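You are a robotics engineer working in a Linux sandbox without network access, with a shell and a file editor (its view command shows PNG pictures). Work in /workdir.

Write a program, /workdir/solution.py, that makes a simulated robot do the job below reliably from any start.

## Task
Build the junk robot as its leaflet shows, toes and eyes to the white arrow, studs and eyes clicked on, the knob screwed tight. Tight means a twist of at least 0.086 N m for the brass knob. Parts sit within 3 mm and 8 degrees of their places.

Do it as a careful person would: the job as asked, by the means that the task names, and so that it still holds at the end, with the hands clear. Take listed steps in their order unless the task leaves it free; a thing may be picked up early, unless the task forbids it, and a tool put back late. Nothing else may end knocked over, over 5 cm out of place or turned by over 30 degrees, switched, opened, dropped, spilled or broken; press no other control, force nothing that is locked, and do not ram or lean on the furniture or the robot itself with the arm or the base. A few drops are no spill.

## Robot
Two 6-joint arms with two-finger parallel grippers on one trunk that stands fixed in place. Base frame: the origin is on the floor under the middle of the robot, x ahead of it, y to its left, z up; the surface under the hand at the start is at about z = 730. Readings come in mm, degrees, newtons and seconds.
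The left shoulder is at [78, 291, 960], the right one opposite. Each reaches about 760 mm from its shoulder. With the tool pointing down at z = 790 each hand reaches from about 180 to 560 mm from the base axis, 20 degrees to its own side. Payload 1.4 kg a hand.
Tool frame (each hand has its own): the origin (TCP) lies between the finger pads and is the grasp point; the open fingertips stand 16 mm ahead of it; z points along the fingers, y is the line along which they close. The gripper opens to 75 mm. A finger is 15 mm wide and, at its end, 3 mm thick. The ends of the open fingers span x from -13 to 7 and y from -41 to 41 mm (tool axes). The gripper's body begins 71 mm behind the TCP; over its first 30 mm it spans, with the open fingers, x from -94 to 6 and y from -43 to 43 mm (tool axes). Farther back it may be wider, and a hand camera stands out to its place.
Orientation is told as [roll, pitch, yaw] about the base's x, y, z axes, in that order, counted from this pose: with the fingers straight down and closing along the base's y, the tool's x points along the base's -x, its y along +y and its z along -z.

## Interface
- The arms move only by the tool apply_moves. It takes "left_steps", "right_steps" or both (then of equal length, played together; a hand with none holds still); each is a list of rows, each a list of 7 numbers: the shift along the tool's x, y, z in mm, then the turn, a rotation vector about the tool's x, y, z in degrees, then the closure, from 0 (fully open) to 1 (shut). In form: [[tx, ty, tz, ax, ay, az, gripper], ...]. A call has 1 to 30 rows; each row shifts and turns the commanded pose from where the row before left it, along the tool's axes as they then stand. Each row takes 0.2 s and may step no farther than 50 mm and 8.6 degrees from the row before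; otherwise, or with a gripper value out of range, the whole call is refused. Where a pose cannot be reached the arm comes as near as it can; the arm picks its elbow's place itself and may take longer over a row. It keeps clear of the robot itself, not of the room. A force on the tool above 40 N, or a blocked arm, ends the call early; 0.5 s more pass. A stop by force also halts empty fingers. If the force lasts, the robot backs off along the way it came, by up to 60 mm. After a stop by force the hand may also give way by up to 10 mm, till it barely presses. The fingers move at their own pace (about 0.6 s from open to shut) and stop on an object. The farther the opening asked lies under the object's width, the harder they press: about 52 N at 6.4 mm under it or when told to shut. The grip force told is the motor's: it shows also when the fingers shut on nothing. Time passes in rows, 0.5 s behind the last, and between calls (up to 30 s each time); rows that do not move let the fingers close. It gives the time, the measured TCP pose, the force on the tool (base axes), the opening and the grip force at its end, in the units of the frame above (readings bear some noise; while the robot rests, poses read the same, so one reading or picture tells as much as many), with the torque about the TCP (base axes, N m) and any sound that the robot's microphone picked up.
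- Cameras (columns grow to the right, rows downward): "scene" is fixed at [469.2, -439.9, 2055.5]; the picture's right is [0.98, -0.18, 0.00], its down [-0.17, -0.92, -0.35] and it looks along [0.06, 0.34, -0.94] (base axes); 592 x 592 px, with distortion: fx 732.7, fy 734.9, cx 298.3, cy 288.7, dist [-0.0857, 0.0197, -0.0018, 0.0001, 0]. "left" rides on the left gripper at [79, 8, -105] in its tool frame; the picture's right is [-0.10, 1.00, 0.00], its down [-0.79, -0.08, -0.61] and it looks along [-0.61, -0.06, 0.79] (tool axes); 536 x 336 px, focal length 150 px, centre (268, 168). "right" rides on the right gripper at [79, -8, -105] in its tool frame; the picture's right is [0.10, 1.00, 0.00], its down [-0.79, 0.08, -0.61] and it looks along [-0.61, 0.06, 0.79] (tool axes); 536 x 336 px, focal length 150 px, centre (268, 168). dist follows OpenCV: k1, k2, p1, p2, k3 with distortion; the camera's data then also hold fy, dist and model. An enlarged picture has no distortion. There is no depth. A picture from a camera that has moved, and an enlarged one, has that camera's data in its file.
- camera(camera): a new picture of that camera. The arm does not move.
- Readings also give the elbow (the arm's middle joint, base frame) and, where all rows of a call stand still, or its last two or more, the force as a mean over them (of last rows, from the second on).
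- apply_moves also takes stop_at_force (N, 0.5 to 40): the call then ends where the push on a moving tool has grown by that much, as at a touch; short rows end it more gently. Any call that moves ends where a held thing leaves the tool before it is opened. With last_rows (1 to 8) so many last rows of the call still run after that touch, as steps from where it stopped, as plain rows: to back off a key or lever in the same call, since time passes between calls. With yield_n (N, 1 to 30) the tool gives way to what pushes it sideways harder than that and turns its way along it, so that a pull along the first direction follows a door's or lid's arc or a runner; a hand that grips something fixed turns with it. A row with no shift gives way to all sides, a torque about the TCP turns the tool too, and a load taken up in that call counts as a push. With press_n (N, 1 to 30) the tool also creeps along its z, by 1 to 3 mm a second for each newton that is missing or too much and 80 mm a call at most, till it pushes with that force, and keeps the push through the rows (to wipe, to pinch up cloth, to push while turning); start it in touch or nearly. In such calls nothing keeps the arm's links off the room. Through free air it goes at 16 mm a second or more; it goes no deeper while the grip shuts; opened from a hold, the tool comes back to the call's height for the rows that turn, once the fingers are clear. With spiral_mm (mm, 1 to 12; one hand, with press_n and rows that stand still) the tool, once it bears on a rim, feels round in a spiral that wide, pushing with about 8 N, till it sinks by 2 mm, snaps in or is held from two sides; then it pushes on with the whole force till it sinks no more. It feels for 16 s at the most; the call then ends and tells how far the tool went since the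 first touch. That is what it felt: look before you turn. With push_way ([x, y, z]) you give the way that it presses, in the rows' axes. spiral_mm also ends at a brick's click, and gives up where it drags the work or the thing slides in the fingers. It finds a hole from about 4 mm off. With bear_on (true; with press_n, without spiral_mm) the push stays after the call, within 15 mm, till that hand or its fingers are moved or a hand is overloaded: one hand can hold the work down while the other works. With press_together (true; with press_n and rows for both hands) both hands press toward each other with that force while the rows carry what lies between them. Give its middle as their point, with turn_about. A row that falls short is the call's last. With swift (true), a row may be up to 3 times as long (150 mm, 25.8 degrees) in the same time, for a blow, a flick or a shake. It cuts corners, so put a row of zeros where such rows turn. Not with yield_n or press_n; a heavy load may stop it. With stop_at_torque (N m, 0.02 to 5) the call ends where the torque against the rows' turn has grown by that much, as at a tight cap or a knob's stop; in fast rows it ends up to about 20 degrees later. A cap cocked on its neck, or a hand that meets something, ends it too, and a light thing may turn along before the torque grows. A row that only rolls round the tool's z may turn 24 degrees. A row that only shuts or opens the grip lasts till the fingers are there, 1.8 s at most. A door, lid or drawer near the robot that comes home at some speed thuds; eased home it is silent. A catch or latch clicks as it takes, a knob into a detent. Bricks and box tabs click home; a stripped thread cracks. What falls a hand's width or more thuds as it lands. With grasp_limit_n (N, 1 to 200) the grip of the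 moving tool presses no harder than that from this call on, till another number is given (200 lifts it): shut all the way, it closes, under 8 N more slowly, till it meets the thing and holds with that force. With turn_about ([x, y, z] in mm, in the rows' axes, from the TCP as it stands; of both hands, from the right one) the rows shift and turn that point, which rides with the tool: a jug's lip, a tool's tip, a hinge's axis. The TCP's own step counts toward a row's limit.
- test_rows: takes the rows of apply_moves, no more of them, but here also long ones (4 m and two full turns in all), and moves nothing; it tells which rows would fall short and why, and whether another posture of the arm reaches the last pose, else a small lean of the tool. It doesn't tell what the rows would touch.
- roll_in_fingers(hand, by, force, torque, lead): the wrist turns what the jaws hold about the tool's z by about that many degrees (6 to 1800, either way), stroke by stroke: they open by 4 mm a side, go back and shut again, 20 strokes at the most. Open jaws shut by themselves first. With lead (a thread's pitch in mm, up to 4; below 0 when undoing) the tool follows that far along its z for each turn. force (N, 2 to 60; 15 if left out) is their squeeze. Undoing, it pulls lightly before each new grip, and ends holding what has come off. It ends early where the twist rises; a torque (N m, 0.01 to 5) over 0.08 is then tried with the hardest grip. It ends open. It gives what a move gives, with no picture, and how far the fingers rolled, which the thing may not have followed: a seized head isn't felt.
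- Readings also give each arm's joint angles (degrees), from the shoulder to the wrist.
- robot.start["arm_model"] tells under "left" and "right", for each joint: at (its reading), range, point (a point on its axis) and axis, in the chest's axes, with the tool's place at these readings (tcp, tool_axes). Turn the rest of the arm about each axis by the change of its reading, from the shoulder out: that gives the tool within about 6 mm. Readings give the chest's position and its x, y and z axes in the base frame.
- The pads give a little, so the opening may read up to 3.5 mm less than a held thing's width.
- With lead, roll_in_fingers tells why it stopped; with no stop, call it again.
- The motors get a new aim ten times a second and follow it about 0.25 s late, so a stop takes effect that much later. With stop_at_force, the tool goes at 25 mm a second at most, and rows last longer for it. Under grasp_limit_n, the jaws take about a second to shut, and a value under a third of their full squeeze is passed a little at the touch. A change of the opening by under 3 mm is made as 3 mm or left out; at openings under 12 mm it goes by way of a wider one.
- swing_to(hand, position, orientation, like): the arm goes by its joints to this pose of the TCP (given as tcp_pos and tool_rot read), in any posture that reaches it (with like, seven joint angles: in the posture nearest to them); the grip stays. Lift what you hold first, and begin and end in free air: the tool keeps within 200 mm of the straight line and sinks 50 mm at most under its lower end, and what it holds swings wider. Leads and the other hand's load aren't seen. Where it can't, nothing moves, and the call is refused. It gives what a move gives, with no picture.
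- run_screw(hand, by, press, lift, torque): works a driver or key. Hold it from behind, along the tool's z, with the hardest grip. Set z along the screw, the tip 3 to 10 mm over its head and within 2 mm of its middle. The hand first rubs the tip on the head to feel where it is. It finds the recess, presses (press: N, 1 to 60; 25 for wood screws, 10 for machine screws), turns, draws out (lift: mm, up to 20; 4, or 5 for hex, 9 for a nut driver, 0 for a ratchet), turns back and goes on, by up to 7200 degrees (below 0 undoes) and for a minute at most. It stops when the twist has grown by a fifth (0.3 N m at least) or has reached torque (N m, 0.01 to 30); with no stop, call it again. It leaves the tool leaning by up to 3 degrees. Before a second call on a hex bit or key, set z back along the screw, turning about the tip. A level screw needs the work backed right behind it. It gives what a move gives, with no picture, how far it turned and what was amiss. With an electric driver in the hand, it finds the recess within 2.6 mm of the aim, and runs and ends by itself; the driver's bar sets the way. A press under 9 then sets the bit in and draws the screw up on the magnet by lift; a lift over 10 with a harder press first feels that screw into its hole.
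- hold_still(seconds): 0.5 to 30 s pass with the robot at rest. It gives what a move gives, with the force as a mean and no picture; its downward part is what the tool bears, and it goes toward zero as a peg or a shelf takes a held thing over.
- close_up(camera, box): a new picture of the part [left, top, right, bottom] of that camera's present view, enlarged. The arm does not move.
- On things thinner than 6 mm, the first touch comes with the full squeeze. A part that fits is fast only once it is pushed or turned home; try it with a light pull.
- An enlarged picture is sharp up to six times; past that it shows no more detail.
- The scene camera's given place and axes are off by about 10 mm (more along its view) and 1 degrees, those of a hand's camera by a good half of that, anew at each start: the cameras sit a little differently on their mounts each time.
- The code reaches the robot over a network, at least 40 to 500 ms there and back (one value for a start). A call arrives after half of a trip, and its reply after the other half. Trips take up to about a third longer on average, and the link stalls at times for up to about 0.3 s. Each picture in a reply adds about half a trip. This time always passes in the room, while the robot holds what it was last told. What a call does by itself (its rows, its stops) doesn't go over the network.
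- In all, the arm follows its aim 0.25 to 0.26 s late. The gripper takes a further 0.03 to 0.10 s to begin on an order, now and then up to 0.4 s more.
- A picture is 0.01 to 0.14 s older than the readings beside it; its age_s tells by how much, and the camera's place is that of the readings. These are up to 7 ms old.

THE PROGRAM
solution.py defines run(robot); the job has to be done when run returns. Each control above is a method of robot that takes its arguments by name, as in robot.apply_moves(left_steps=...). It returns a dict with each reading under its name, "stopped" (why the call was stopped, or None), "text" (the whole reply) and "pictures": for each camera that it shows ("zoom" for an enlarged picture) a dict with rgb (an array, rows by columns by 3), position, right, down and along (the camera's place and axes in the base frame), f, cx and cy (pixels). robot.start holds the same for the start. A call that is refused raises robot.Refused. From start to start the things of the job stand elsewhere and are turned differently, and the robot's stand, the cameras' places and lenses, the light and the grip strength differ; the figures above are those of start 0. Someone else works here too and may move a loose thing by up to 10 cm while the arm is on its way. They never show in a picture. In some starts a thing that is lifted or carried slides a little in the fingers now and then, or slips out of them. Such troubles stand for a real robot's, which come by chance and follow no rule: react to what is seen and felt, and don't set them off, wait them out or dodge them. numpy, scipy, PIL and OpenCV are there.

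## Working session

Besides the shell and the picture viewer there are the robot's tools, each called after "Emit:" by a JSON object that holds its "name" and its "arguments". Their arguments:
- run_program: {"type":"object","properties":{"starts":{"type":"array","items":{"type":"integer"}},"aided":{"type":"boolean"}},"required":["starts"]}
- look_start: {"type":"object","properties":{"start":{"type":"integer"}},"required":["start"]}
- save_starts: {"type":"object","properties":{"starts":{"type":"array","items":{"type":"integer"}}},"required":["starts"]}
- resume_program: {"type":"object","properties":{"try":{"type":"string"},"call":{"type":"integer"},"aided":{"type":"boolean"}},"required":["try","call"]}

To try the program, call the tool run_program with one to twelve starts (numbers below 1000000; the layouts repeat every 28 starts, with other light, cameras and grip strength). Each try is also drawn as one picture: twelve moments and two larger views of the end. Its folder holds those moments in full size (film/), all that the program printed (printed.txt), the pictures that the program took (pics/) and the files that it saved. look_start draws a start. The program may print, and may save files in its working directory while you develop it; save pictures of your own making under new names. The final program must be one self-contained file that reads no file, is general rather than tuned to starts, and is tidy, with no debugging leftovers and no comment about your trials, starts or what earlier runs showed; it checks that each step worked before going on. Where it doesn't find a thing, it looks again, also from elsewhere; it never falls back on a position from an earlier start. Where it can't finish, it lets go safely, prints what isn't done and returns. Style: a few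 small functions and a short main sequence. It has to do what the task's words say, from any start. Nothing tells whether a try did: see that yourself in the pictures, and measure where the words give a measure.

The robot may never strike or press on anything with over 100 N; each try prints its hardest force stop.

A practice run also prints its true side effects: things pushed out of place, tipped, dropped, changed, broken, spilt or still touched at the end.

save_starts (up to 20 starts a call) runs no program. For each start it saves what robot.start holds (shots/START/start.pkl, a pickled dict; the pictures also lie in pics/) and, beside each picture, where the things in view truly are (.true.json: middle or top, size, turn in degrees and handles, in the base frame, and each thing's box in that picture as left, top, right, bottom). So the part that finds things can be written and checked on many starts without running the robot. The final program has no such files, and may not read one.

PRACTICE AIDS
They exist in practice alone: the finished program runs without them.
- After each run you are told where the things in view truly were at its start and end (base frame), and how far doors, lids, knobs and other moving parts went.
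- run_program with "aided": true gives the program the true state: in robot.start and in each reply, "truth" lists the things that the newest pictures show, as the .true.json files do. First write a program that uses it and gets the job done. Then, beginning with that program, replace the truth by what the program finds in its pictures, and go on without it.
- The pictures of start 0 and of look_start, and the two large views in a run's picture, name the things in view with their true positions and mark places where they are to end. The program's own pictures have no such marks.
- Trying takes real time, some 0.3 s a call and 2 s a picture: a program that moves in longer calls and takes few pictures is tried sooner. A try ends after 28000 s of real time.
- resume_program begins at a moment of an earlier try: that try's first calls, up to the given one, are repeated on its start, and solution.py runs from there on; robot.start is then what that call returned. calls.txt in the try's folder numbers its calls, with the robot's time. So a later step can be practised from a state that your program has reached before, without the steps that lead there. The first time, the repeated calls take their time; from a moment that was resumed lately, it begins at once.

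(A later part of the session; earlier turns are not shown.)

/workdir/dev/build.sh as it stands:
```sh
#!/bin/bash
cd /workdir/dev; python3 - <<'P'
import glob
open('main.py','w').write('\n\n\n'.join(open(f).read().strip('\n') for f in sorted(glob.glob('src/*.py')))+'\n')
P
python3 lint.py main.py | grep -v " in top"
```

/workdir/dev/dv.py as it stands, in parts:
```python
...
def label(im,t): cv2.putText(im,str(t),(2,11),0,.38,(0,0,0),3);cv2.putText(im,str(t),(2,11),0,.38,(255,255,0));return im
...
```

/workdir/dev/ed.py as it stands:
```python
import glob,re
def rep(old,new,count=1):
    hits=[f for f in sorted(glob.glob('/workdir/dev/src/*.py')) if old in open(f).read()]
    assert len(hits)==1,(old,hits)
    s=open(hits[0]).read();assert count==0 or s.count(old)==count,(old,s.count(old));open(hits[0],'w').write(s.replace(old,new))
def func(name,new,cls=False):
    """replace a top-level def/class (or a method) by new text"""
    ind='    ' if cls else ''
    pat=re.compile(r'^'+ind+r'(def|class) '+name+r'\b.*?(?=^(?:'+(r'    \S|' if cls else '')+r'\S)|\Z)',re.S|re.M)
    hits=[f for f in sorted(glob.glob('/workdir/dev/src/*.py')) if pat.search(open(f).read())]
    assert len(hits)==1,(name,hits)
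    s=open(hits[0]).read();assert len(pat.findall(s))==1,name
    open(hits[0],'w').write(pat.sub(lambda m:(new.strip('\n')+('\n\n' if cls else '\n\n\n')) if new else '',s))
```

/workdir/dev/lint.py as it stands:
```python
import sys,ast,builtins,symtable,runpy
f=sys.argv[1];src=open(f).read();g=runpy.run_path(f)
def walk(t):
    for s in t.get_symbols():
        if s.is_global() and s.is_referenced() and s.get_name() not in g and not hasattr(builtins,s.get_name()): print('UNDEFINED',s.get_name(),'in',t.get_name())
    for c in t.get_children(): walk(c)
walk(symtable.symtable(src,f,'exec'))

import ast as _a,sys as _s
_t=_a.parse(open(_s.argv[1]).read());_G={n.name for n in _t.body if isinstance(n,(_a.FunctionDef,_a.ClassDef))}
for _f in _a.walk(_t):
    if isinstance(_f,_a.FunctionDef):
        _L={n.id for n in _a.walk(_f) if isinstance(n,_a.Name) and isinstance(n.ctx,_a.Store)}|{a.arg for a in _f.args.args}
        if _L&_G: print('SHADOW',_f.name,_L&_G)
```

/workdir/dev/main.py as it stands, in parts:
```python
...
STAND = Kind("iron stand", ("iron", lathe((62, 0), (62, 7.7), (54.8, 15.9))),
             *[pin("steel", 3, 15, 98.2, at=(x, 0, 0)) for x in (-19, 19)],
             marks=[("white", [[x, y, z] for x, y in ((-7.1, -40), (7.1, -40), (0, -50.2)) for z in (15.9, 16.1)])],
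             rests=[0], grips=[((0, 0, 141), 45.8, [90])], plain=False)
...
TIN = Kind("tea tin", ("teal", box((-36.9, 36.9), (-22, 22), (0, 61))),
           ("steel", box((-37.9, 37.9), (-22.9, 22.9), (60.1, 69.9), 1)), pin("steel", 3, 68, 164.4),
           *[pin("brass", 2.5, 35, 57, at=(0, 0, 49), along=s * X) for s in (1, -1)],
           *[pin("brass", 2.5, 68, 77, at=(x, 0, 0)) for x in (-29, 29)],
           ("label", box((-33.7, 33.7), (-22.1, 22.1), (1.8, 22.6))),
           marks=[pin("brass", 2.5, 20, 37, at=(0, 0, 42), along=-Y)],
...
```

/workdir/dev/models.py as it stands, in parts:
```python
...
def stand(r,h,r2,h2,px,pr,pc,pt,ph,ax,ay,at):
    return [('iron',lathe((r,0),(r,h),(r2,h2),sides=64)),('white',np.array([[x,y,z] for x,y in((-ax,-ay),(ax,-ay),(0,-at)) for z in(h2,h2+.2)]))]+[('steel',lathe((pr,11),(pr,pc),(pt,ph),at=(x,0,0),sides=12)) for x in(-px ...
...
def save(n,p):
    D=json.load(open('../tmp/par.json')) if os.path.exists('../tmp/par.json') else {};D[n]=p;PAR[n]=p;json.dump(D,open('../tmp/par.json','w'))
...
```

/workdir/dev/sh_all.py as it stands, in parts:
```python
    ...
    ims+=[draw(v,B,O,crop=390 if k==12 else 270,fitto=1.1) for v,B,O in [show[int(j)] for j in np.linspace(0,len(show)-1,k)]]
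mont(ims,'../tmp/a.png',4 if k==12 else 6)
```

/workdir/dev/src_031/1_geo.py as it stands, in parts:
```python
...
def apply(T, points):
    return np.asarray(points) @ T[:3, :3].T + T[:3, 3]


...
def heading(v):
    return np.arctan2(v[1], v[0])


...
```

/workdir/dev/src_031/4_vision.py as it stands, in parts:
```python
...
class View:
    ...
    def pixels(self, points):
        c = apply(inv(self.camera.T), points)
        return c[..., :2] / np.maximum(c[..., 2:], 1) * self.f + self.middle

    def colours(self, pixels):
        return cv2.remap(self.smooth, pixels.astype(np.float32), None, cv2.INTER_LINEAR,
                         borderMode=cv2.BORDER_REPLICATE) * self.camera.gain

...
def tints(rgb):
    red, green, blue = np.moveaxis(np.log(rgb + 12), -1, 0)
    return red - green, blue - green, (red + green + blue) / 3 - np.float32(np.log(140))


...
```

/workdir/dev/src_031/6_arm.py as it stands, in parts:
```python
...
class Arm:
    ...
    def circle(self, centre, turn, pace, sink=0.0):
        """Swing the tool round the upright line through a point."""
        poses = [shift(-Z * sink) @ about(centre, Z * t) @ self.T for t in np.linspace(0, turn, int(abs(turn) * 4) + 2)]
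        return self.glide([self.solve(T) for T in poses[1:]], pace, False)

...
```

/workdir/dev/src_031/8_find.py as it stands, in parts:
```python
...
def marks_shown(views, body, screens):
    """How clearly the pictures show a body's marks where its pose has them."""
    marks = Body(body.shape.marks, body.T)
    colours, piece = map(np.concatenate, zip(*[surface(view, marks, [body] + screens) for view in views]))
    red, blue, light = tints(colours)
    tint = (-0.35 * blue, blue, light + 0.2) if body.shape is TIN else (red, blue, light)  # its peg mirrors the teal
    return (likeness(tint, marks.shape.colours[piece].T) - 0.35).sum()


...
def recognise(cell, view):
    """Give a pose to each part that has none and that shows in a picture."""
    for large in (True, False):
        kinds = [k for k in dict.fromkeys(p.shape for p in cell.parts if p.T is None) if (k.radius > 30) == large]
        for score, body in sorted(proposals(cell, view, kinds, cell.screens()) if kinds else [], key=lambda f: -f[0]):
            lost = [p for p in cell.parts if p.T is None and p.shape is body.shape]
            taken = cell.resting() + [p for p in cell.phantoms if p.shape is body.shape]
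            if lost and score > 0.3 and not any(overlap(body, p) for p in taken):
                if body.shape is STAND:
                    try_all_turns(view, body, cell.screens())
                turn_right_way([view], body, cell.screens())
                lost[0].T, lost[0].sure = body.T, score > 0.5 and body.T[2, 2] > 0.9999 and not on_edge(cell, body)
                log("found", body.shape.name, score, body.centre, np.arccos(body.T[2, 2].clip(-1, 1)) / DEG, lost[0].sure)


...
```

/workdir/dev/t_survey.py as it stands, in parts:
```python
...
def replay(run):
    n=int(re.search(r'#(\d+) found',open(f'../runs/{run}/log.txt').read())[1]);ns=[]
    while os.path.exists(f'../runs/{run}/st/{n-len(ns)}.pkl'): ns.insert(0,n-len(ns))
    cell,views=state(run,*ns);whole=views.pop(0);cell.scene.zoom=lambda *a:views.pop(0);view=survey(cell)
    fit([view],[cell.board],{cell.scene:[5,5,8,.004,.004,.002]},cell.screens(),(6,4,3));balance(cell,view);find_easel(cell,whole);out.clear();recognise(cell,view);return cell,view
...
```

```bash
cd /workdir/dev; cat src/9c_seat.py
```

```text
# ---------------------------------------------------------------- putting parts on

def look_at_work(cell, arm, seat):
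    """Measure, with both hands' cameras, how the held part stands to its peg. Returns whether both pictures bear that out."""
    def attempt(variant):
        lost, slip = variant
        for view in views * lost:
            fit([view], bodies[1:], {view.camera: spread(3.5, 0.3)}, cell.screens(), (70, 24, 8, 4))
        if slip:
            part.T = slipped(arm, *slip)
            fit(views, [part], {part: slipping(arm, 1.3)}, cell.screens(), (24, 10, 5))
        fit(views, bodies, free, cell.screens(), (10, 5, 3, 3))
        matches = [agreement(view, body, cell.screens()) for view in views for body in bodies[:2]]
        return 0.6 * min(matches) + 0.4 * np.mean(matches) - 0.02 * bool(slip) - 0.05 * lost

    part, watcher = arm.held, cell.other(arm)
    views = [a.camera.view(part.T[:3, 3], 55 if part.shape is TIN else 34) for a in (arm, watcher)]
    bodies = [part, seat.host] + cell.built(seat.host)
    if fit(views[:1], [part], {part: slipping(arm, 0.4)}, cell.screens(), (12, 5, 3))[0] < 0.3:
        check_hold(cell, arm)
    swivel = {cell.head: flat(0.01, 8)} if seat.host is cell.head else {}
    fit(views, bodies, {arm.camera: spread(0.8, 0.25)} | swivel, cell.screens(), (35, 12, 6) if swivel else (20, 6))
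    free = {part: spread(0.5, 0.4 if part.shape is TIN else 1), arm.camera: spread(0.5, 0.1),
            watcher.camera: spread(0.8, 0.1), cell.head if swivel else cell.stand: flat(0.01, 0.7)}
    score = keep_best(list(free), attempt, [(lost, slip) for slip in SLIPS for lost in (0, 1)], 0.44)
    arm.believe_camera()
    log("  work", score, seat.from_tip(part), np.cross(seat.at()[:3, 2], part.T[:3, 2]) / DEG, arm.force)
    snap("work", cell, views, bodies)
    return score > 0.33


def squared(part, seat, out):
    """The pose on the seat's axis that is nearest to how the part is turned now."""
    T = seat.at(out)
    return T @ pose(rot(Z * heading((inv(T) @ part.T)[:, 0]))) if part.shape.swing else T


def bring(cell, grip, seat):
    """Carry the held part to just off the tip of its peg. Returns how far out it is to be let go."""
    arm, part = grip.arm, grip.arm.held
    cost, turn, release = mountings(cell, grip, part, seat)
    log("  mounting", cost, release)
    if turn is None:
        raise Trouble(f"the {part.shape.name} cannot be seated as it is held")
    postures = [arm.solve(seat.at(out) @ turn @ grip.local) for out in (seat.peg + 12, release)]
    if turn[2, 2] < 0:
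        part.T = part.shape.flipped(part.T, Y)
    tip = seat.at(seat.peg)[:3, 3]
    travel(cell, cell.other(arm), watching(cell, arm, postures, tip))
    travel(cell, arm, postures[0])
    move(cell, cell.other(arm), watching(cell, arm, postures, tip))
    check_hold(cell, arm)
    for a in (cell.other(arm), arm):
        locate_hand(cell, a, tip)
    return release


def line_up(cell, arm, seat):
    """Trim the wrist until a stroke of one joint takes the held part onto the peg. Returns that stroke for a mm."""
    part = arm.held
    holes = [-19 * X, 19 * X] if part.shape is TIN else [0 * X]
    for n in range(7):
        seen = look_at_work(cell, arm, seat)
        at, before, axis = seat.from_tip(part), arm.q, seat.at()[:3, 2]
        stroke, way = arm.stroke(arm.q, arm.hold[:3, 3], -axis)
        if n < 3 and (norm(at[:2]) > 9 or at[2] > 20 or angle(axis, part.T[:3, 2]) > 2.5 * DEG):
            arm.go(shift(-13 * way) @ squared(part, seat, seat.peg) @ inv(arm.hold), 8)
            continue
        goal = arm.solve(squared(part, seat, seat.peg - 0.5) @ inv(arm.hold)) - stroke * max(at[2], 6)
        arm.trim(arm.tool(goal), apply(arm.hold, holes), way, 0.35 + 0.2 * (n > 0), 4)
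        if arm.q is before or n > 2 and not seen:
            break
    if not seen:
        raise Trouble(f"the {seat.kind.name} and its peg do not show as expected")
    return stroke


def on_peg(seat, at):
    return -at[2] > {KNOB: 2, STUD: 2.5, EYEBALL: 4.1}.get(seat.kind, 3.5) and norm(at[:2]) < 3.5 - at[2] / 15


def coax(arm, seat):
    """Push the held part gently onto its peg, wiggling it; an eye toward the rod, so that the head does not turn."""
    way = unit(seat.at(2)[:3, 3] - apply(seat.host.T, Z * seat.local[2, 3])) if seat.level else Z
    arm.push(-way * (2.8 if seat.level else 5), arm.hold[:3, 3], 1.4 if seat.level else 2.5)


def thread(cell, arm, seat):
    """Start the held part onto its peg: by strokes of one joint, and by coaxing where it sticks."""
    for _ in range(4):
        stroke, at = line_up(cell, arm, seat), seat.from_tip(arm.held)
        for n in range(4):
            if n < 2 or at[2] > 1.5:
                arm.glide([arm.q + stroke * (at[2] + min(seat.peg - 1.5, 8) + n / 2)], 4, False)
            else:
                coax(arm, seat)
            look_at_work(cell, arm, seat)
            before, at = at, seat.from_tip(arm.held)
            if on_peg(seat, at):
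                return
            if norm(at[:2]) > 1.6 + abs(at[2]) / 5 or n > 1 and at[2] > before[2] - 0.4:
                break
        arm.glide([arm.q - stroke * (14 - at[2])], 6, False)
    raise Trouble(f"the {seat.kind.name} does not go onto its peg")


def slide(cell, arm, seat, release):
    """Move the held part along its peg until it is about so far out."""
    wanted = release + (8 if seat.kind is KNOB else 1 if seat.level else 5)
    for most, beyond in ((20, 3), (99, 4), (15, 7), (15, 10)):
        at = seat.from_tip(arm.held)
        out = seat.peg + at[2]
        if out > wanted and on_peg(seat, at):
            arm.go(squared(arm.held, seat, max(wanted - beyond, out - most)) @ inv(arm.hold), 6, free=False)
            look_at_work(cell, arm, seat)
    if seat.kind in (SHOE, HEAD):
        arm.trim(seat.at() @ inv(arm.hold), apply(arm.hold, [20 * X, -20 * X]), Z, 0.8, 100)


def drive_home(cell, arm, seat, release):
    """Work the held part down its peg as its kind needs it."""
    with suppress(Trouble):
        if seat.kind not in (STUD, EYEBALL):
            slide(cell, arm, seat, release)
        for force, wiggle in ((24, 0), (33, 2)):
            if seat.kind is STUD and not arm.clicks:
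                arm.push(-Z * force, arm.hold[:3, 3], wiggle)


def leave(cell, arm, seat):
    """Let go of the held part on its peg."""
    seat.part, seat.fast = arm.held, seat.kind in (STUD, EYEBALL) and arm.clicks > 0
    out = np.clip(seat.peg + seat.from_tip(arm.held)[2], 0, seat.peg if seat.level or seat.kind is KNOB else 1.5)
    let_go(cell, arm, seat.host)
    withdraw(cell, arm)
    seat.part.T = squared(seat.part, seat, out) if seat.kind.plain else seat.at(out)


def press(cell, seat):
    """Click a stud home under the fingertips."""
    def cost(arm, T):
        poses = shift(Z * 22) @ T, T
        return arm.strain(np.array(poses)).mean() + (1 + T[2, 2]) + max(4 * np.exp(-tip_room(cell, arm, P, 4, stud) / 3) for P in poses)

    stud = seat.part
    trials = [(arm, fingertips_at(arm, apply(stud.T, 11 * Z), RANDOM.uniform(0, 60), 40)) for arm in cell.arms * 150]
    arm, T = min(trials, key=lambda t: cost(*t))
    if cost(arm, T) > 4:
        raise Trouble("no hand can press the stud")
    T, arm.clicks = hover(cell, arm, stud, shift(T[:3, 2] * [-3, -3, 0]) @ T, 4), 0
    arm.go(shift(-4 * Z) @ T, 5, free=False)
    for force in (24, 31, 36):
        if not arm.clicks:
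            arm.push(-Z * force, Z * 16)
    seat.fast, seat.pressed = arm.clicks > 0, True
    log("  pressed", arm.clicks, apply(inv(stud.T), apply(arm.T, Z * 16)))
    snap("press", cell, [arm.camera.view(stud.centre, 40)], [stud])
    arm.go(shift(Z * 22) @ T, 8)


def pinch(cell, seat):
    """Click an eye home by squeezing it and the head between the fingers."""
    head, middle = cell.head, apply(seat.local, -12 * Z)
    grips = [Grip(arm, tool_on(middle, bearing, lean), 49) for arm in cell.arms for bearing in (90, 270) for lean in range(-90, 91, 5)]
    costs = [grip.arm.strain(shift(Z * 25) @ head.T @ grip.local) for grip in grips]
    costs = [cost + (crowding(cell, grip, head.T, head) if cost < np.inf else 0) for cost, grip in zip(costs, grips)]
    if min(costs) == np.inf:
        raise Trouble("no hand can pinch the eye")
    grip = grips[np.argmin(costs)]
    reach_for(cell, grip, head)
    grip.arm.clicks = 0
    grip.arm.grip(0, grasp_limit_n=FIRM)
    log("  pinch", grip.arm.side, min(costs), grip.arm.gap)
    seat.fast, seat.pressed = grip.arm.clicks > 0, abs(grip.arm.gap - 45.3) < 0.9
    grip.arm.grip(66)
    withdraw(cell, grip.arm)


def twirl(cell, grip, knob, turn, squeeze, pace):
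    """Give the knob one stroke; the squeeze limits the twist, as the pads slip. Returns the twist read at its end."""
    arm = grip.arm
    arm.trim(knob.T @ grip.local, [Z * 12], Z, 2, 2.5)
    arm.grip(0, grasp_limit_n=squeeze)
    torque = arm.circle(knob.T[:3, 3], turn, pace, -1.3 * turn)[arm.side + "_moment"][2]
    arm.grip(grip.width + 16)
    done = heading((inv(knob.T) @ arm.T @ inv(grip.local))[:, 0])
    log("  stroke", squeeze, done / DEG, torque)
    arm.glide([arm.solve(knob.T @ pose(rot(Z * t)) @ grip.local) for t in np.linspace(done, 0, 6)[1:]], 38)
    measure(cell, arm, knob, 1.0)
    return torque


def screw(cell, seat):
    """Run the knob down in a light grip until it sinks no more, then tighten it in short firm strokes."""
    knob, outs, light, firm = seat.part, [np.inf] * 3, [], []
    grip, turn = turning_grip(cell, knob, -130 * DEG)
    reach_for(cell, grip, knob)
    while len(outs) < 6 or outs[-1] < outs[-3] + turn / 20:
        light.append(twirl(cell, grip, knob, turn, 8, 32))
        outs.append(seat.peg + seat.from_tip(knob)[2])
        log("  out", outs[-1])
    for squeeze in range(28, 52, 4):
        if not seat.fast and outs[-1] < 3:
            firm.append(twirl(cell, grip, knob, max(turn, -35 * DEG), squeeze, 10) - min(np.median(light), 0.03))
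            locate_hand(cell, grip.arm, cell.tin.centre)
            measure(cell, grip.arm, knob, 1.0)
            seat.fast = len(firm) > 2 and np.mean(firm[-3:]) > TIGHT
    withdraw(cell, grip.arm)


def put_on(cell, grip, seat):
    """Take the held part onto its peg and leave it there."""
    arm, release = grip.arm, bring(cell, grip, seat)
    thread(cell, arm, seat)
    drive_home(cell, arm, seat, release)
    at = seat.from_tip(arm.held)
    if seat.kind is not STUD and not arm.clicks and not on_peg(seat, at * [0.6, 0.6, 1] - 1.5 * Z):
        arm.go(shift(seat.at()[:3, 2] * (14 - at[2])) @ arm.T, 6, free=False)
        raise Trouble(f"the {seat.kind.name} has come off its peg")
    leave(cell, arm, seat)


def misfit(cell, seat):
    """Look at the part on a seat: how far out along the peg it is, and by how much it is turned."""
    def attempt(start):
        body.T = seat.at(start[0]) @ pose(rot(Z * start[1] * DEG))
        free = {body: spread_in(body.T, [0.3, 0.3, 1.5], [1, 1, 6])} | {view.camera: spread(0.2, 0.03) for view in views}
        return fit(views, [body] + built, free, reaches=(18, 6, 3))[0] * np.sqrt(colour_match(views, body, built))

    part, body, built = seat.part, Body(seat.kind, None), cell.built(seat.part)
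    spins = [0] if seat.kind.plain or seat.kind is TIN else [0, -15, 15, -35, 35]
    for outs in [[0]] + [np.arange(0, seat.peg + 2, 4)] * 2:
        middle, views = apply(seat.at(np.mean(outs)), part.shape.centre), []
        for _ in range(2):
            views.append(look_at(cell, middle, part.shape.radius + 18 + max(outs) / 2, part, views))
        for view in views:
            keep_best([view.camera], lambda doubt: fit([view], built, {view.camera: doubt * spread(0.6, 0.15)}, [part],
                                                       (10 * doubt, 6, 3)).sum() - doubt / 50, (1, 3))
        starts = [(out, spin) for out in outs for spin in spins] + [(0, spin) for spin in range(55, 320, 20) if len(spins) > 1]
        score = keep_best([body] + [view.camera for view in views], attempt, starts, 0.55)
        off = inv(seat.at()) @ body.T
        log("  seat", score, off[:3, 3], rotvec(off[:3, :3]) / DEG)
        snap("seat", cell, views, [body] + built)
        if score > 0.33:
            part.T = seat.at(off[2, 3] * (seat.level or off[2, 3] > HOME)) @ pose(rot(Z * heading(off[:, 0]) * (part is not cell.tin)))
            return off[2, 3], 0 if part.shape.plain else heading(off[:, 0])
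    search_for(cell, seat)
    raise Trouble(f"the {seat.kind.name} does not show on its peg")


def search_for(cell, seat):
    """Free a seat if its part is found to lie elsewhere."""
    part, local, known = seat.part, seat.part.local, len(cell.loose(seat.kind))
    part.carrier = part.local = None
    try:
        look_round(cell, [seat.kind])
    finally:
        if part.T is not None and part.sure and len(cell.loose(seat.kind)) > known:
            seat.part, seat.pressed = None, False
        else:
            part.carrier, part.local = seat.host, local


def adjust(cell, seat):
    """Take hold of a part on its peg again and move it home."""
    grips = free_grips(cell, seat.part, 6)
    if not grips:
        raise Trouble(f"the {seat.kind.name} cannot be reached on its peg")
    grip = min(grips, key=lambda g: g[0])[1]
    pick(cell, grip, seat.part)
    drive_home(cell, grip.arm, seat, 0)
    leave(cell, grip.arm, seat)


def fetch(cell, seat):
    """Get a part for a seat into a hand, so held that it can be put on."""
    for _ in range(8):
        if cell.changed:
            look_round(cell, [seat.kind])
        part, grip, place = next_move(cell, seat)
        if grip is None:
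            bring_near(cell, part)
            continue
        lift(cell, grip, part)
        if place is None:
            return grip
        lay_down(cell, grip.arm, place)
    raise Trouble(f"no way to take the {seat.kind.name}")


def prepare(cell, seat):
    """Arrange the work for a seat. The stand is turned for the eyes early, as the head covers the lid that turns it."""
    if seat.kind is TIN:
        gather(cell)
    elif seat.kind in (STUD, COG, LIMB):
        turn_stand(cell, best_turn(cell, seat))
    elif seat.kind is COLLAR:
        turn_stand(cell, best_turn(cell, Seat(EYEBALL, cell.tin, (0, -18, 105), 7, FRONT)))


def mount(cell, seat):
    """Bring a part onto a seat and see to it that it is home."""
    finish = {STUD: press, EYEBALL: pinch, KNOB: screw}.get(seat.kind, adjust)
    if cell.changed:
        look_round(cell, [seat.kind])
    if not seat.part:
        prepare(cell, seat)
        put_on(cell, fetch(cell, seat), seat)
        if finish is not adjust and not seat.fast:
            finish(cell, seat)
    for _ in range(4):
        if seat.fast:
            seat.part.T = squared(seat.part, seat, 0)
            return
        out, turn = misfit(cell, seat)
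        if out < HOME and abs(turn) < 4.5 * DEG if finish is adjust else seat.pressed and out < 0.7:
            return
        finish(cell, seat)
        if seat.kind is HEAD:
            cell.seats[-1].fast = False
    raise Trouble(f"the {seat.kind.name} is not home")


def set_down(cell, arm):
    """Lay the held part on the board: as it should lie or, failing that, as it is held."""
    holds = [(0, Grip(arm, inv(arm.hold), arm.gap))]
    for rests in (None, [DOWN @ arm.hold[:3, :3]]):
        grip, place = way_aside(cell, arm.held, holds, rests)
        if grip:
            return lay_down(cell, arm, place)
    raise Trouble(f"no free place for the {arm.held.shape.name}")


def free_hands(cell):
    """Let go safely of whatever the hands still hold."""
    for arm in cell.arms:
        if arm.opening == 0:
            arm.grip(0)
            if arm.held not in (None, cell.stand) and arm.gap < 2:
                arm.held.carrier = arm.held.local = arm.held = None
            if arm.held is cell.stand:
                let_go(cell, arm)
            elif arm.held:
                set_down(cell, arm)
            else:
                arm.grip(arm.gap + 14)
```

```bash
cd /workdir; for s in 24 25 26 27 118 124 127 129 131 135; do echo "== $s"; grep -E '!!|GAVE' runs/033_start$s/log.txt | sed 's/Trying again: //' | cut -c1-70 | tr '\n' ';' | cut -c1-900; echo; grep -E 'marks' runs/033_start$s/log.txt | head -2; grep "== ckpt" runs/033_start$s/log.txt | tail -1; done
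```

```text
== 24
#202 !! stopped in row 7 (right hand): the held thing left the tool; t;#234 !! stopped in row 10 (right hand): the held thing left the tool; ;#781 !! the spring arm cannot be seated as it is held;#879 !! the left arm falls short;#1117 !! the spice tin cannot be seated as it is held;#1148 !! stopped in row 8 (left hand): the held thing left the tool; t;#1312 !! the right arm would pass its limits;#1398 !! the right arm would pass its limits;#1435 !! the eye cannot be seated as it is held;#1493 !! the eye cannot be seated as it is held;#1691 !! no way to take the eye;#1722 !! GAVE UP eye;#1740 !! the eye does not lie as expected;#1909 !! the eye does not show on its peg;#1938 !! the eye is not between the fingers;#1958 !! the eye does not lie as expected;#2076 !! the brass knob does not lie as expected;#2176 !! the eye is out of reach;#2185 !! the eye is out of reach;#2193 !! the eye is ou

#25   marks [ 46.84  -3.85   0.   -11.96]
#25   marks [23.65  5.42]
#2347 == ckpt clock 4929 cpu 566 real 5217
== 25
#497 !! stopped in row 4 (right hand): the force on the tool passed it;#929 !! stopped in row 7 (left hand): the held thing left the tool; th;#1209 !! the eye does not show on its peg;#1285 !! the eye does not show on its peg;#1364 !! the eye does not show on its peg;#1444 !! the eye does not show on its peg;#1519 !! the eye does not show on its peg;#1572 !! GAVE UP eye;#1707 !! the eye does not go onto its peg;

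#19   marks [24.17 -3.3 ]
#19   marks [  5.    51.39 -28.45   0.  ]
#2332 == ckpt clock 4106 cpu 642 real 6288
== 26
#198 !! the copper shoe is not between the fingers;#595 !! stopped in row 7 (left hand): the held thing left the tool; th;#861 !! the right arm falls short;#964 !! no free way for the left arm;#1006 !! no free way for the left arm;#1094 !! the spring arm is not between the fingers;#1777 !! the brass knob does not lie as expected;#1943 !! stopped in row 11 (left hand): the held thing left the tool; ;

#23   marks [24.12  0.08]
#23   marks [ 42.42  -4.2    0.   -18.36]
#2047 == ckpt clock 3786 cpu 428 real 6550
== 27
#152 !! the copper shoe has been moved;#323 !! stopped in row 1 (left hand): the held thing left the tool; th;#415 !! no red reel is in sight;#468 !! no red reel is in sight;#522 !! no red reel is in sight;#574 !! no red reel is in sight;#624 !! no red reel is in sight;#673 !! no red reel is in sight;#726 !! no red reel is in sight;#778 !! no red reel is in sight;#778 !! GAVE UP red reel;

#24   marks [45.41 -4.55  0.   -5.75]
#24   marks [1.2  7.71]
#415 == ckpt clock 790 cpu 104 real 672
== 118
#813 !! no grip turns the iron stand;

#23   marks [ 47.84  -2.45   0.   -18.42]
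#23   marks [21.12  4.65]
#1692 == ckpt clock 3338 cpu 382 real 5097
== 124
#513 !! the eye does not lie as expected;#565 !! the eye does not lie as expected;#591 !! the eye does not lie as expected;#615 !! the eye does not lie as expected;#642 !! the eye does not lie as expected;#1218 !! the eye does not lie as expected;#1242 !! the eye does not lie as expected;#1267 !! the eye does not lie as expected;#1427 !! the spice tin lies the other way round;#1458 !! the spring arm is out of reach;#1470 !! the spring arm is out of reach;#1480 !! the spring arm is out of reach;#1490 !! the spring arm is out of reach;#1490 !! GAVE UP spring arm;#1574 !! the spice tin lies the other way round;#1795 !! the spice tin is not home;#2494 !! the spring arm is out of reach;#2506 !! the spring arm is out of reach;#2516 !! the spring arm is out of reach;#2526 !! the spring arm is out of reach;#2536 !! the spring arm is out of reach;#2546 !! the spring arm is out of reach;#2556 !! t

#23   marks [22.88  0.03]
#23   marks [ 47.57  -3.5    0.   -14.43]
#2494 == ckpt clock 4768 cpu 505 real 6493
== 127
#801 !! stopped in row 17 (left hand): the held thing left the tool; t;#951 !! no spring arm is in sight;#999 !! no spring arm is in sight;#1047 !! no spring arm is in sight;#1074 !! the right arm falls short;#1079 !! the right arm falls short;#1084 !! the right arm falls short;#1089 !! the right arm falls short;#1094 !! the right arm falls short;#1094 !! GAVE UP spring arm;#1099 !! the right arm falls short;#1104 !! the right arm falls short;#1109 !! the right arm falls short;#1114 !! the right arm falls short;#1119 !! the right arm falls short;#1124 !! the right arm falls short;#1129 !! the right arm falls short;#1134 !! the right arm falls short;#1134 !! GAVE UP collar cog;#1139 !! the right arm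 falls short;#1144 !! the right arm falls short;#1145 !! no free way for the right arm;#1146 !! no free way for the right arm;#1147 !! no free way for the right arm;#1148 !! no free way for the

#23   marks [24.64  4.67]
#23   marks [ 42.08  -4.9   -0.35 -10.69]
#1094 == ckpt clock 2019 cpu 262 real 2004
== 129
#426 !! the china bead does not lie as expected;#1163 !! stopped in row 3 (right hand): the held thing left the tool; ;#1610 !! the spring arm is not between the fingers;

#22   marks [  3.25  40.93 -16.51   0.  ]
#22   marks [22.61  4.8 ]
#1638 == ckpt clock 3614 cpu 361 real 5219
== 131
#917 !! no collar cog is in sight;#998 !! the spice tin lies the other way round;#1016 !! the spice tin lies the other way round;#1032 !! the spice tin lies the other way round;#1048 !! the spice tin lies the other way round;#1064 !! the spice tin lies the other way round;#1080 !! the spice tin lies the other way round;#1096 !! the spice tin lies the other way round;#1112 !! the spice tin lies the other way round;#1112 !! GAVE UP spice tin;

#23   marks [2.64 3.11]
#23   marks [43.33 -5.25  0.   -8.45]
#993 == ckpt clock 1702 cpu 245 real 1720
== 135
#155 !! the copper shoe cannot be seated as it is held;#229 !! the copper shoe cannot be reached on its peg;#250 !! the copper shoe cannot be reached on its peg;#801 !! no grip turns the iron stand;#816 !! no grip turns the iron stand;#827 !! no grip turns the iron stand;#838 !! no grip turns the iron stand;#849 !! no grip turns the iron stand;#860 !! no grip turns the iron stand;#871 !! no grip turns the iron stand;#882 !! no grip turns the iron stand;#882 !! GAVE UP spring arm;#1169 !! the eye does not show on its peg;#1307 !! the eye does not show on its peg;#1391 !! the eye does not show on its peg;#1487 !! the eye does not show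 on its peg;#1562 !! GAVE UP eye;#1582 !! the eye does not lie as expected;#1653 !! the eye does not lie as expected;#2066 !! the brass knob does not lie as expected;#2113 !! GAVE UP brass knob;

#24   marks [-1.74 -3.08]
#24   marks [ 5.   20.53]
#1871 == ckpt clock 3331 cpu 563 real 4082
```

```bash
cd /workdir/dev; cat t_survey.py; cat src/4_vision.py
```

```text
"""replay the first survey of stored runs"""
from lab import *
import re
out=[];main.log=lambda *a:out.append(a)
def replay(run):
    n=int(re.search(r'#(\d+) found',open(f'../runs/{run}/log.txt').read())[1]);ns=[]
    while os.path.exists(f'../runs/{run}/st/{n-len(ns)}.pkl'): ns.insert(0,n-len(ns))
    cell,views=state(run,*ns);whole=views.pop(0);cell.scene.zoom=lambda *a:views.pop(0);view=survey(cell)
    fit([view],[cell.board],{cell.scene:[5,5,8,.004,.004,.002]},cell.screens(),(6,4,3));balance(cell,view);find_easel(cell,whole);out.clear();recognise(cell,view);return cell,view
if __name__=='__main__':
  for s in sys.argv[2:]:
    run=f'{sys.argv[1]}_start{s}';cell,view=replay(run);tr=json.load(open(glob.glob(f'../shots/{s}/pics/*scene*.true.json')[0]))
    tr=tr if isinstance(tr,list) else next(v for v in tr.values() if isinstance(v,list))
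    st=next(t for t in tr if 'stand' in str(t.get('name')))
    print(s,round(heading(cell.stand.T[:,0])/DEG,1),{k:v for k,v in st.items() if 'turn' in k or 'yaw' in k},[(b[1][:3],a[1].round(),round(b[4])) for a,b in zip(out,out[1:]) if a[0]=='  marks' and b[1] in('eye','iron stand')])
# ---------------------------------------------------------------- fitting shapes to pictures

def spread(shift_mm, turn_deg):
    return np.r_[np.broadcast_to(shift_mm, 3), np.broadcast_to(turn_deg, 3) * DEG]


def spread_in(T, shift_mm, turn_deg):
    """The covariance of a spread that is given along the axes of T."""
    axes = block_diag(T[:3, :3], T[:3, :3]) * spread(shift_mm, turn_deg)
    return axes @ axes.T


def flat(shift_mm, turn_deg):
    return spread([shift_mm, shift_mm, 0.001], [0.001, 0.001, turn_deg])


class View:
    """An enlarged picture and the camera that took it."""

    def __init__(self, picture, camera):
        self.rgb, self.f, self.camera = picture["rgb"], picture["f"], camera
        self.middle = np.array([picture["cx"], picture["cy"]]) - 0.5
        self.size = np.array(self.rgb.shape[1::-1])
        self.smooth = cv2.GaussianBlur(self.rgb.astype(np.float32), (0, 0), 0.7)

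    def pixels(self, points):
        c = apply(inv(self.camera.T), points)
        return c[..., :2] / np.maximum(c[..., 2:], 1) * self.f + self.middle

    def colours(self, pixels):
        return cv2.remap(self.smooth, pixels.astype(np.float32), None, cv2.INTER_LINEAR,
                         borderMode=cv2.BORDER_REPLICATE) * self.camera.gain

    def inside(self, pixels, margin=3):
        return ((pixels > margin) & (pixels < self.size - 1 - margin)).all(-1)

    def covers(self, body):
        depth = apply(inv(self.camera.T), body.centre)[2] - body.shape.radius
        return depth < 10 or self.inside(self.pixels(body.centre), -1.5 * self.f * body.shape.radius / depth)


def tints(rgb):
    red, green, blue = np.moveaxis(np.log(rgb + 12), -1, 0)
    return red - green, blue - green, (red + green + blue) / 3 - np.float32(np.log(140))


def likeness(tint, colour):
    """From 0 to 1, how well tints go with an entry of COLOURS; glare may have paled them."""
    (a, b, light), (red, blue, slack, least, most) = tint, colour
    depth = np.clip((a * red + b * blue) / (red ** 2 + blue ** 2 + 1e-9), 0.9 - 6 * np.minimum(slack, 0.06), 1.3)
    off = ((a - depth * red) ** 2 + (b - depth * blue) ** 2) / slack ** 2
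    return np.exp(-0.5 * (off + ((light - np.clip(light, least, most)) / 0.15) ** 2))


def visible(eye, points, bodies):
    """Which points none of the bodies hide from the eye."""
    rays, lengths, seen = unit(points - eye), norm(points - eye), np.ones(len(points), bool)
    for body in bodies:
        i = np.flatnonzero(passes(eye, rays, lengths, body.centre, body.shape.radius) & seen)
        if len(i):
            seen[i] = ~body.shape.hides(apply(inv(body.T), eye), rays[i] @ body.T[:3, :3], lengths[i])
    return seen


def outline(view, body, others, most=250):
    """Points on a body's visible outline and creases: place, pixel, outward direction, piece."""
    eye, rows, R = view.camera.T[:3, 3], body.shape.edges, body.T[:3, :3]
    back = unit(apply(inv(body.T), eye) - rows[:, :3])
    f, g = (back * rows[:, 6:9]).sum(1), (back * rows[:, 9:12]).sum(1)
    sharp = (rows[:, 6:9] * rows[:, 9:12]).sum(1) < body.shape.crease
    rows = rows[(f * g < 0) | ((f > 0.15) & (g > 0.15) & sharp)]
    points = apply(body.T, rows[:, :3])
    pixels = view.pixels(points)
    i = np.flatnonzero(view.inside(pixels))
    i = i[np.sort(np.unique(pixels[i] // 2 @ [1, 4096], return_index=True)[1])[:2 * most]]
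    i = i[visible(eye, points[i], {body, *others})][:most]
    rows, points, pixels = rows[i], points[i], pixels[i]
    across = unit(view.pixels(points + 0.01 * rows[:, 3:6] @ R.T) - pixels)[:, ::-1] * [1, -1]
    out = view.pixels(points + 0.01 * (rows[:, 6:9] + rows[:, 9:12]) @ R.T) - pixels
    return points, pixels, across * np.sign((out * across).sum(1))[:, None], rows[:, -1].astype(int)


def contrast(a, b):
    """How much two colours differ; shading counts little."""
    d = a - b
    grey = d.mean(-1, keepdims=True)
    return norm(2 * (d - grey) + 0.6 * grey)


def edges_near(view, pixels, across, expected, reach):
    """Edges of the picture across each outline point: which point, offset in pixels, strength."""
    line = pixels[:, None] + across[:, None] * np.arange(-reach - 2, reach + 3)[:, None]
    side = across[:, None, ::-1] * [1, -1]
    left, right = view.colours(line - side), view.colours(line + side)
    colour = (left + right) / 2
    slope = np.maximum(contrast(colour[:, 2:], colour[:, :-2]) - contrast(left, right)[:, 1:-1], 0)
    a, b, c = slope[:, :-2], slope[:, 1:-1], slope[:, 2:]
    level = b / (colour[:, 2:-2].mean(2) + 25)
    i, k = np.nonzero((b >= a) & (b > c) & (level > 0.02))
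    offset = k - reach + (a - c)[i, k] / (2 * (a - 2 * b + c)[i, k])
    inner, outer = (likeness(tints(colour[i, k + n]), expected[i].T) if len(i) else 0 for n in (0, 4))
    vivid = norm(expected[i, :2]) > 0.25
    level = level[i, k] * (0.25 + 0.75 * inner) * (1 - 0.5 * outer * vivid)
    return i, offset, level / (level + 0.06) * (0.7 + 0.3 * inner)


def search(J, i, offset, strength, reach, covariance):
    """The change of poses, drawn from their spread, that lays most outline points on edges."""
    table = np.zeros((len(J), 2 * reach + 3), np.float32)
    table[i, np.rint(offset).astype(int) + reach + 1] = strength ** 2
    some = RANDOM.permutation(len(J))[:200]
    tries = RANDOM.standard_normal((1000, J.shape[1])) @ np.linalg.cholesky(covariance).T
    for blur in np.maximum(reach / np.array([4, 6, 9, 13, 20]), 0.8):
        wide = cv2.GaussianBlur(cv2.dilate(table[some], np.ones((1, 2 * int(blur) + 1))), (0, 1), blur)
        wide[:, [0, -1]] = 0
        column = np.clip(np.rint(tries @ J[some].T).astype(int) + reach + 1, 0, 2 * reach + 2)
        best = tries[np.argsort(-wide[np.arange(len(some)), column].sum(1))[:50]]
        a, b, c = best[RANDOM.integers(0, 50, (3, 950))]
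        tries = np.vstack([best, a + 0.4 * (b - c)])
    return best[0]


def fit(views, bodies, free, others=(), reaches=(12, 5, 3)):
    """Move the free bodies and cameras until the outlines of the bodies lie on the pictures' edges.

    free gives for each the spread of its shift and turn. Returns each body's share of matched outline.
    """
    covariance = block_diag(*[np.diag(np.square(s)) if np.ndim(s) == 1 else s for s in free.values()])
    prior, x = np.linalg.inv(covariance), np.zeros(len(covariance))
    before = [(b.local @ inv(b.T), b.T) for b in free]
    for reach in reaches:
        found, total = [], 0
        for view in views:
            for n, body in enumerate(bodies):
                points, pixels, across, piece = outline(view, body, [*bodies, *others]) if view.covers(body) else [[]] * 4
                if len(points) < 4:
                    continue
                c = apply(inv(view.camera.T), points)
                g = np.c_[across, -(across * c[:, :2]).sum(1) / c[:, 2]] * view.f / c[:, 2:] @ view.camera.T[:3, :3].T
                J = np.hstack([np.c_[g, np.cross(points - b.T[:3, 3], g)] * (body.rides(b) - (b is view.camera))
                               for b in free])
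                i, offset, strength = edges_near(view, pixels, across, body.shape.colours[piece], reach)
                found.append((J, np.full(len(J), n), i + total, offset, strength))
                total += len(J)
        if not found:
            return np.zeros(len(bodies))
        J, owner, i, offset, strength = map(np.concatenate, zip(*found))
        step = search(J, i, offset, strength, reach, covariance) if reach == reaches[0] > 6 else 0 * x
        for blur in np.geomspace(max(reach / 5, 1), max(reach / 12, 0.7), 6):
            pull = strength ** 2 * np.exp(-0.5 * ((offset - (J @ step)[i]) / blur) ** 2)
            weight = np.bincount(i, pull, total)
            aim = np.bincount(i, pull * offset, total) / (weight + 1e-12)
            weight = weight / (weight + 0.15)
            A = J.T * weight / (2 * blur) ** 2
            step = np.linalg.solve(A @ J + prior, A @ aim - prior @ x)
        x += step
        for b, (to_carrier, T), change in zip(free, before, x.reshape(-1, 6)):
            b.local = rigid(to_carrier @ twisted(T, change))
    return np.bincount(owner, weight, len(bodies)) / (np.bincount(owner, minlength=len(bodies)) + 5)


def agreement(view, body, others):
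    """The share of a body's outline that lies on a picture's edges; a half where too little of it shows."""
    count = len(outline(view, body, others)[0])
    return (fit([view], [body], {view.camera: spread(0.01, 0.001)}, others, (3,))[0] * (count + 5) + 10) / (count + 20)


def keep_best(bodies, attempt, variants, enough=np.inf):
    """Try variants of a fit, each from the bodies' present poses, until one scores enough. Returns the best score."""
    def put(poses):
        for body, local in zip(bodies, poses):
            body.local = local

    start, results = [body.local for body in bodies], []
    for variant in variants:
        put(start)
        results.append((attempt(variant), [body.local for body in bodies]))
        if results[-1][0] > enough:
            break
    score, best = max(results, key=lambda r: r[0])
    put(best)
    return score


def surface(view, body, others, most=300):
    """Colours seen on a body's visible surface, and the piece of each."""
    eye, rows = view.camera.T[:3, 3], body.shape.skin
    rows = rows[(unit(apply(inv(body.T), eye) - rows[:, :3]) * rows[:, 3:6]).sum(1) > 0.25]
    rows = rows[view.inside(view.pixels(apply(body.T, rows[:, :3])))][:most]
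    rows = rows[visible(eye, apply(body.T, rows[:, :3]), {body, *others})]
    if not len(rows):
        return np.zeros((0, 3)), np.zeros(0, int)
    return view.colours(view.pixels(apply(body.T, rows[None, :, :3])))[0], rows[:, -1].astype(int)


def colour_match(views, body, others):
    """From 0 to 1, how well the pictures show a body's colours where it is thought to be."""
    colours, piece = map(np.concatenate, zip(*[surface(view, body, others) for view in views]))
    names = np.array([p.colour for p in body.shape.pieces])[piece]
    like = likeness(tints(colours), body.shape.colours[piece].T)
    groups = [like[names == name] for name in set(names) - set(VAGUE)]
    return sum(g.sum() / np.sqrt(len(g)) for g in groups) / (sum(np.sqrt(len(g)) for g in groups) + 0.5)
```

```bash
cd /workdir/dev; cat > t_arrow.py <<'E'
from t_survey import *
ims=[]
for run in sys.argv[1:]:
    cell,view=replay(run)
    p=view.pixels(apply(cell.stand.T,16*Z)).astype(int);r=int(75*view.f/1400)
    im=cv2.resize(view.rgb[max(p[1]-r,0):p[1]+r,max(p[0]-r,0):p[0]+r],(320,320))
    q=((view.pixels(apply(cell.stand.T,[0,-44,16]))-p+r)*160/r).astype(int);cv2.circle(im,tuple(q),24,(255,0,0),1)
    ims.append(label(im,run+f' {heading(cell.stand.T[:,0])/DEG:.0f}'))
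    ring=view.colours(view.pixels(apply(cell.stand.T,np.array([[rot(Z*a*DEG)@[0,-43,16] for a in range(0,360,15)]]))))[0]
    print(run,[np.round(t,2) for t in tints(ring)][2])
    print([np.round(t[[0,12,6]],3) for t in tints(ring)])
Image.fromarray(np.hstack(ims)).save('/tmp/a.png')
E
python3 t_arrow.py 033_start27 033_start131 033_start135 033_start24
```

```text
033_start27 [-0.52 -0.52 -0.52 -0.51 -0.5  -0.5  -0.49 -0.49 -0.5  -0.47 -0.46 -0.46  0.33 -0.37 -0.47 -0.48 -0.49 -0.48 -0.5  -0.51 -0.52 -0.52 -0.52 -0.52]
[array([0.05, 0.03, 0.06], dtype=float32), array([-0.04, -0.  , -0.04], dtype=float32), array([-0.52,  0.33, -0.49], dtype=float32)]
033_start131 [-0.47 -0.47 -0.5  -0.51 -0.52 -0.52 -0.52 -0.54 -0.51 -0.54 -0.54 -0.53  0.3  -0.45 -0.52 -0.5  -0.49 -0.47 -0.46 -0.44 -0.45 -0.45 -0.45 -0.45]
[array([ 0.05, -0.01,  0.07], dtype=float32), array([-0.04, -0.03, -0.04], dtype=float32), array([-0.47,  0.29, -0.52], dtype=float32)]
033_start135 [ 0.28 -0.54 -0.66 -0.64 -0.65 -0.65 -0.66 -0.65 -0.67 -0.67 -0.67 -0.66 -0.7  -0.64 -0.39 -0.7  -0.71 -0.69 -0.66 -0.68 -0.67 -0.66 -0.67 -0.67]
[array([-0.04,  0.08,  0.07], dtype=float32), array([ 0.01, -0.04, -0.04], dtype=float32), array([ 0.28, -0.7 , -0.67], dtype=float32)]
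033_start24 [ 0.41 -0.5  -0.55 -0.54 -0.57 -0.59 -0.61 -0.59 -0.61 -0.61 -0.58 -0.61 -0.6  -0.57 -0.59 -0.56 -0.58 -0.55 -0.53 -0.55 -0.55 -0.55 -0.56 -0.56]
[array([0.05, 0.05, 0.04], dtype=float32), array([-0.06, -0.05, -0.03], dtype=float32), array([ 0.41, -0.6 , -0.61], dtype=float32)]
```

View /tmp/a.png

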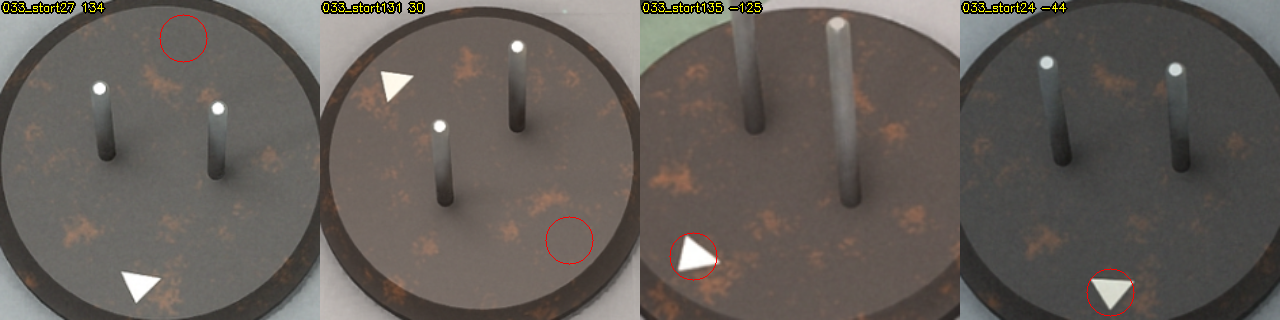

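```bash
cd /workdir/dev; cat > e_.py <<'E'
from ed import *
rep('''    tint = (-0.35 * blue, blue, light + 0.2) if body.shape is TIN else (red, blue, light)  # its peg mirrors the teal
''','''    if body.shape is STAND:
        return (light + 0.1).clip(-0.4, 0.4).sum() * 2
    tint = (-0.35 * blue, blue, light + 0.2) if body.shape is TIN else (red, blue, light)  # its peg mirrors the teal
''')
E
python3 e_.py; bash build.sh; cat lg.sh; bash lg.sh 033_start25 1040 1215 150
```

```text
#!/bin/bash
# lg.sh RUN a b : log lines between calls a and b
awk -v a=$2 -v b=$3 '/^#/{n=substr($1,2)+0} n>=a && n<=b' /workdir/runs/$1/log.txt | sed -E 's/ +/ /g; s/\[ /[/g; s/ \]/]/g' | cut -c1-${4:-170}
#1043 hold 0.61 [3.24 0.11 2.17 -0.12 -0.06 0.86]
#1047 work 0.6 [0.12 1.59 7.58] [0.93 -0.11 -0.] [-0.5 -0.2 -1.3]
#1053 trim 6 [-0.07 -0.12 -1.04]
#1055 work 0.6 [-0.47 0.47 8.03] [0.43 -0.07 -0.] [-3.2 -0.3 -3.6]
#1055 trim 0 [0.2 0.18 -0.47]
#1058 work 0.62 [-0.16 -0.36 -7.89] [1.26 1.82 0.] [-1.3 0.7 -0.8]
#1061 work 0.44 [-0.99 -1.49 -14.25] [-1.68 -2.17 -0.] [1.4 -0.7 3.7]
#1064 work 0.63 [0.55 -0.31 -81.82] [0.53 0.49 0.] [-2.7 2. -2.3]
#1064 trim 0 [-0.4 -0.37 -0.6]
#1071 seat 0.62 [0.39 -0.08 0.17] [0.13 0.01 1.56]
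#1071 == ckpt clock 1803 cpu 230 real 1930
#1071 ==== seat 14 eye
#1071 plan 1.55
#1071 take eye right lean 45.0 [492.9 9.24 747.45]
#1076 sees 0.52 0.79 [0.13 0.21 -0. -0. 0. 0.88]
#1076 marks [11.35 6.35 -7.18 -7.18]
#1078 sees 0.43 0.3 [0.05 0.12 -0. 0. -0. 0.04]
#1078 marks [7.84 2.84 -2.83 -2.83]
#1081 trim 2 [-0.3 -0.57 -0.39]
#1082 gap 17.8 19 [-0.9 0.4 1.8]
#1084 hold 0.65 [-0.94 0.27 1.29 0.06 -0.81 -0.22]
#1084 mounting 0.83 0
#1089 hold 0.67 [0.11 0.12 -0.12 -0.35 0.18 0.07]
#1093 work 0.51 [-2.96 -1.68 16.3] [-0.38 -0.41 1.21] [1.6 1.1 -0.2]
#1107 trim failed 13 [-0.34 1.44 0.45]
#1109 work 0.45 [-2.13 -3.25 14.99] [-1.47 -1.56 3.88] [3.8 1.2 -0.3]
#1112 work 0.5 [-2.44 -8.64 14.49] [0.45 0.47 0.65] [1.3 -0.2 -0.5]
#1114 trim 2 [-1.07 0.51 -0.08]
#1116 work 0.49 [-0.61 0.42 15.52] [-0.07 -0.07 0.28] [0.5 0.2 0.4]
#1116 trim 0 [-0.6 0.15 -0.37]
#1119 work 0.53 [-0.22 -0.88 -1.49] [0.32 0.36 0.89] [2.8 0.2 0.]
#1122 work 0.53 [-0.04 -0.75 -1.51] [0.21 0.23 0.58] [-1.2 -1.1 0.1]
#1125 work 0.4 [-0.53 0.05 -2.1] [1.94 1.99 3.21] [-0.2 -0.1 0.7]
#1128 work 0.49 [-0.39 0.05 -4.73] [2.05 1.88 6.86] [4.2 1.6 0.3]
#1129 SOUND heard: thud
#1135 sees 0.62 0.8 [-0.01 0.04 0.27 -0.02 -0.04 -0.2]
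#1137 sees 0.7 0.78 [-0.03 0.05 -0.01 -0. -0.02 0.06]
#1143 trim 5 [0.65 0.28 -0.24]
#1144 pinch right 0.52 41.9
#1151 seat 0.04 [0.02 -0.03 -1.55] [-0.14 0.03 0.04]
#1155 seat 0.01 [-0.12 0.05 1.72] [0.13 0.03 0.39]
#1159 seat 0.02 [-0.05 0.03 1.41] [-0.03 0.27 -0.05]
#1209 !! Trying again: the eye does not show on its peg
```

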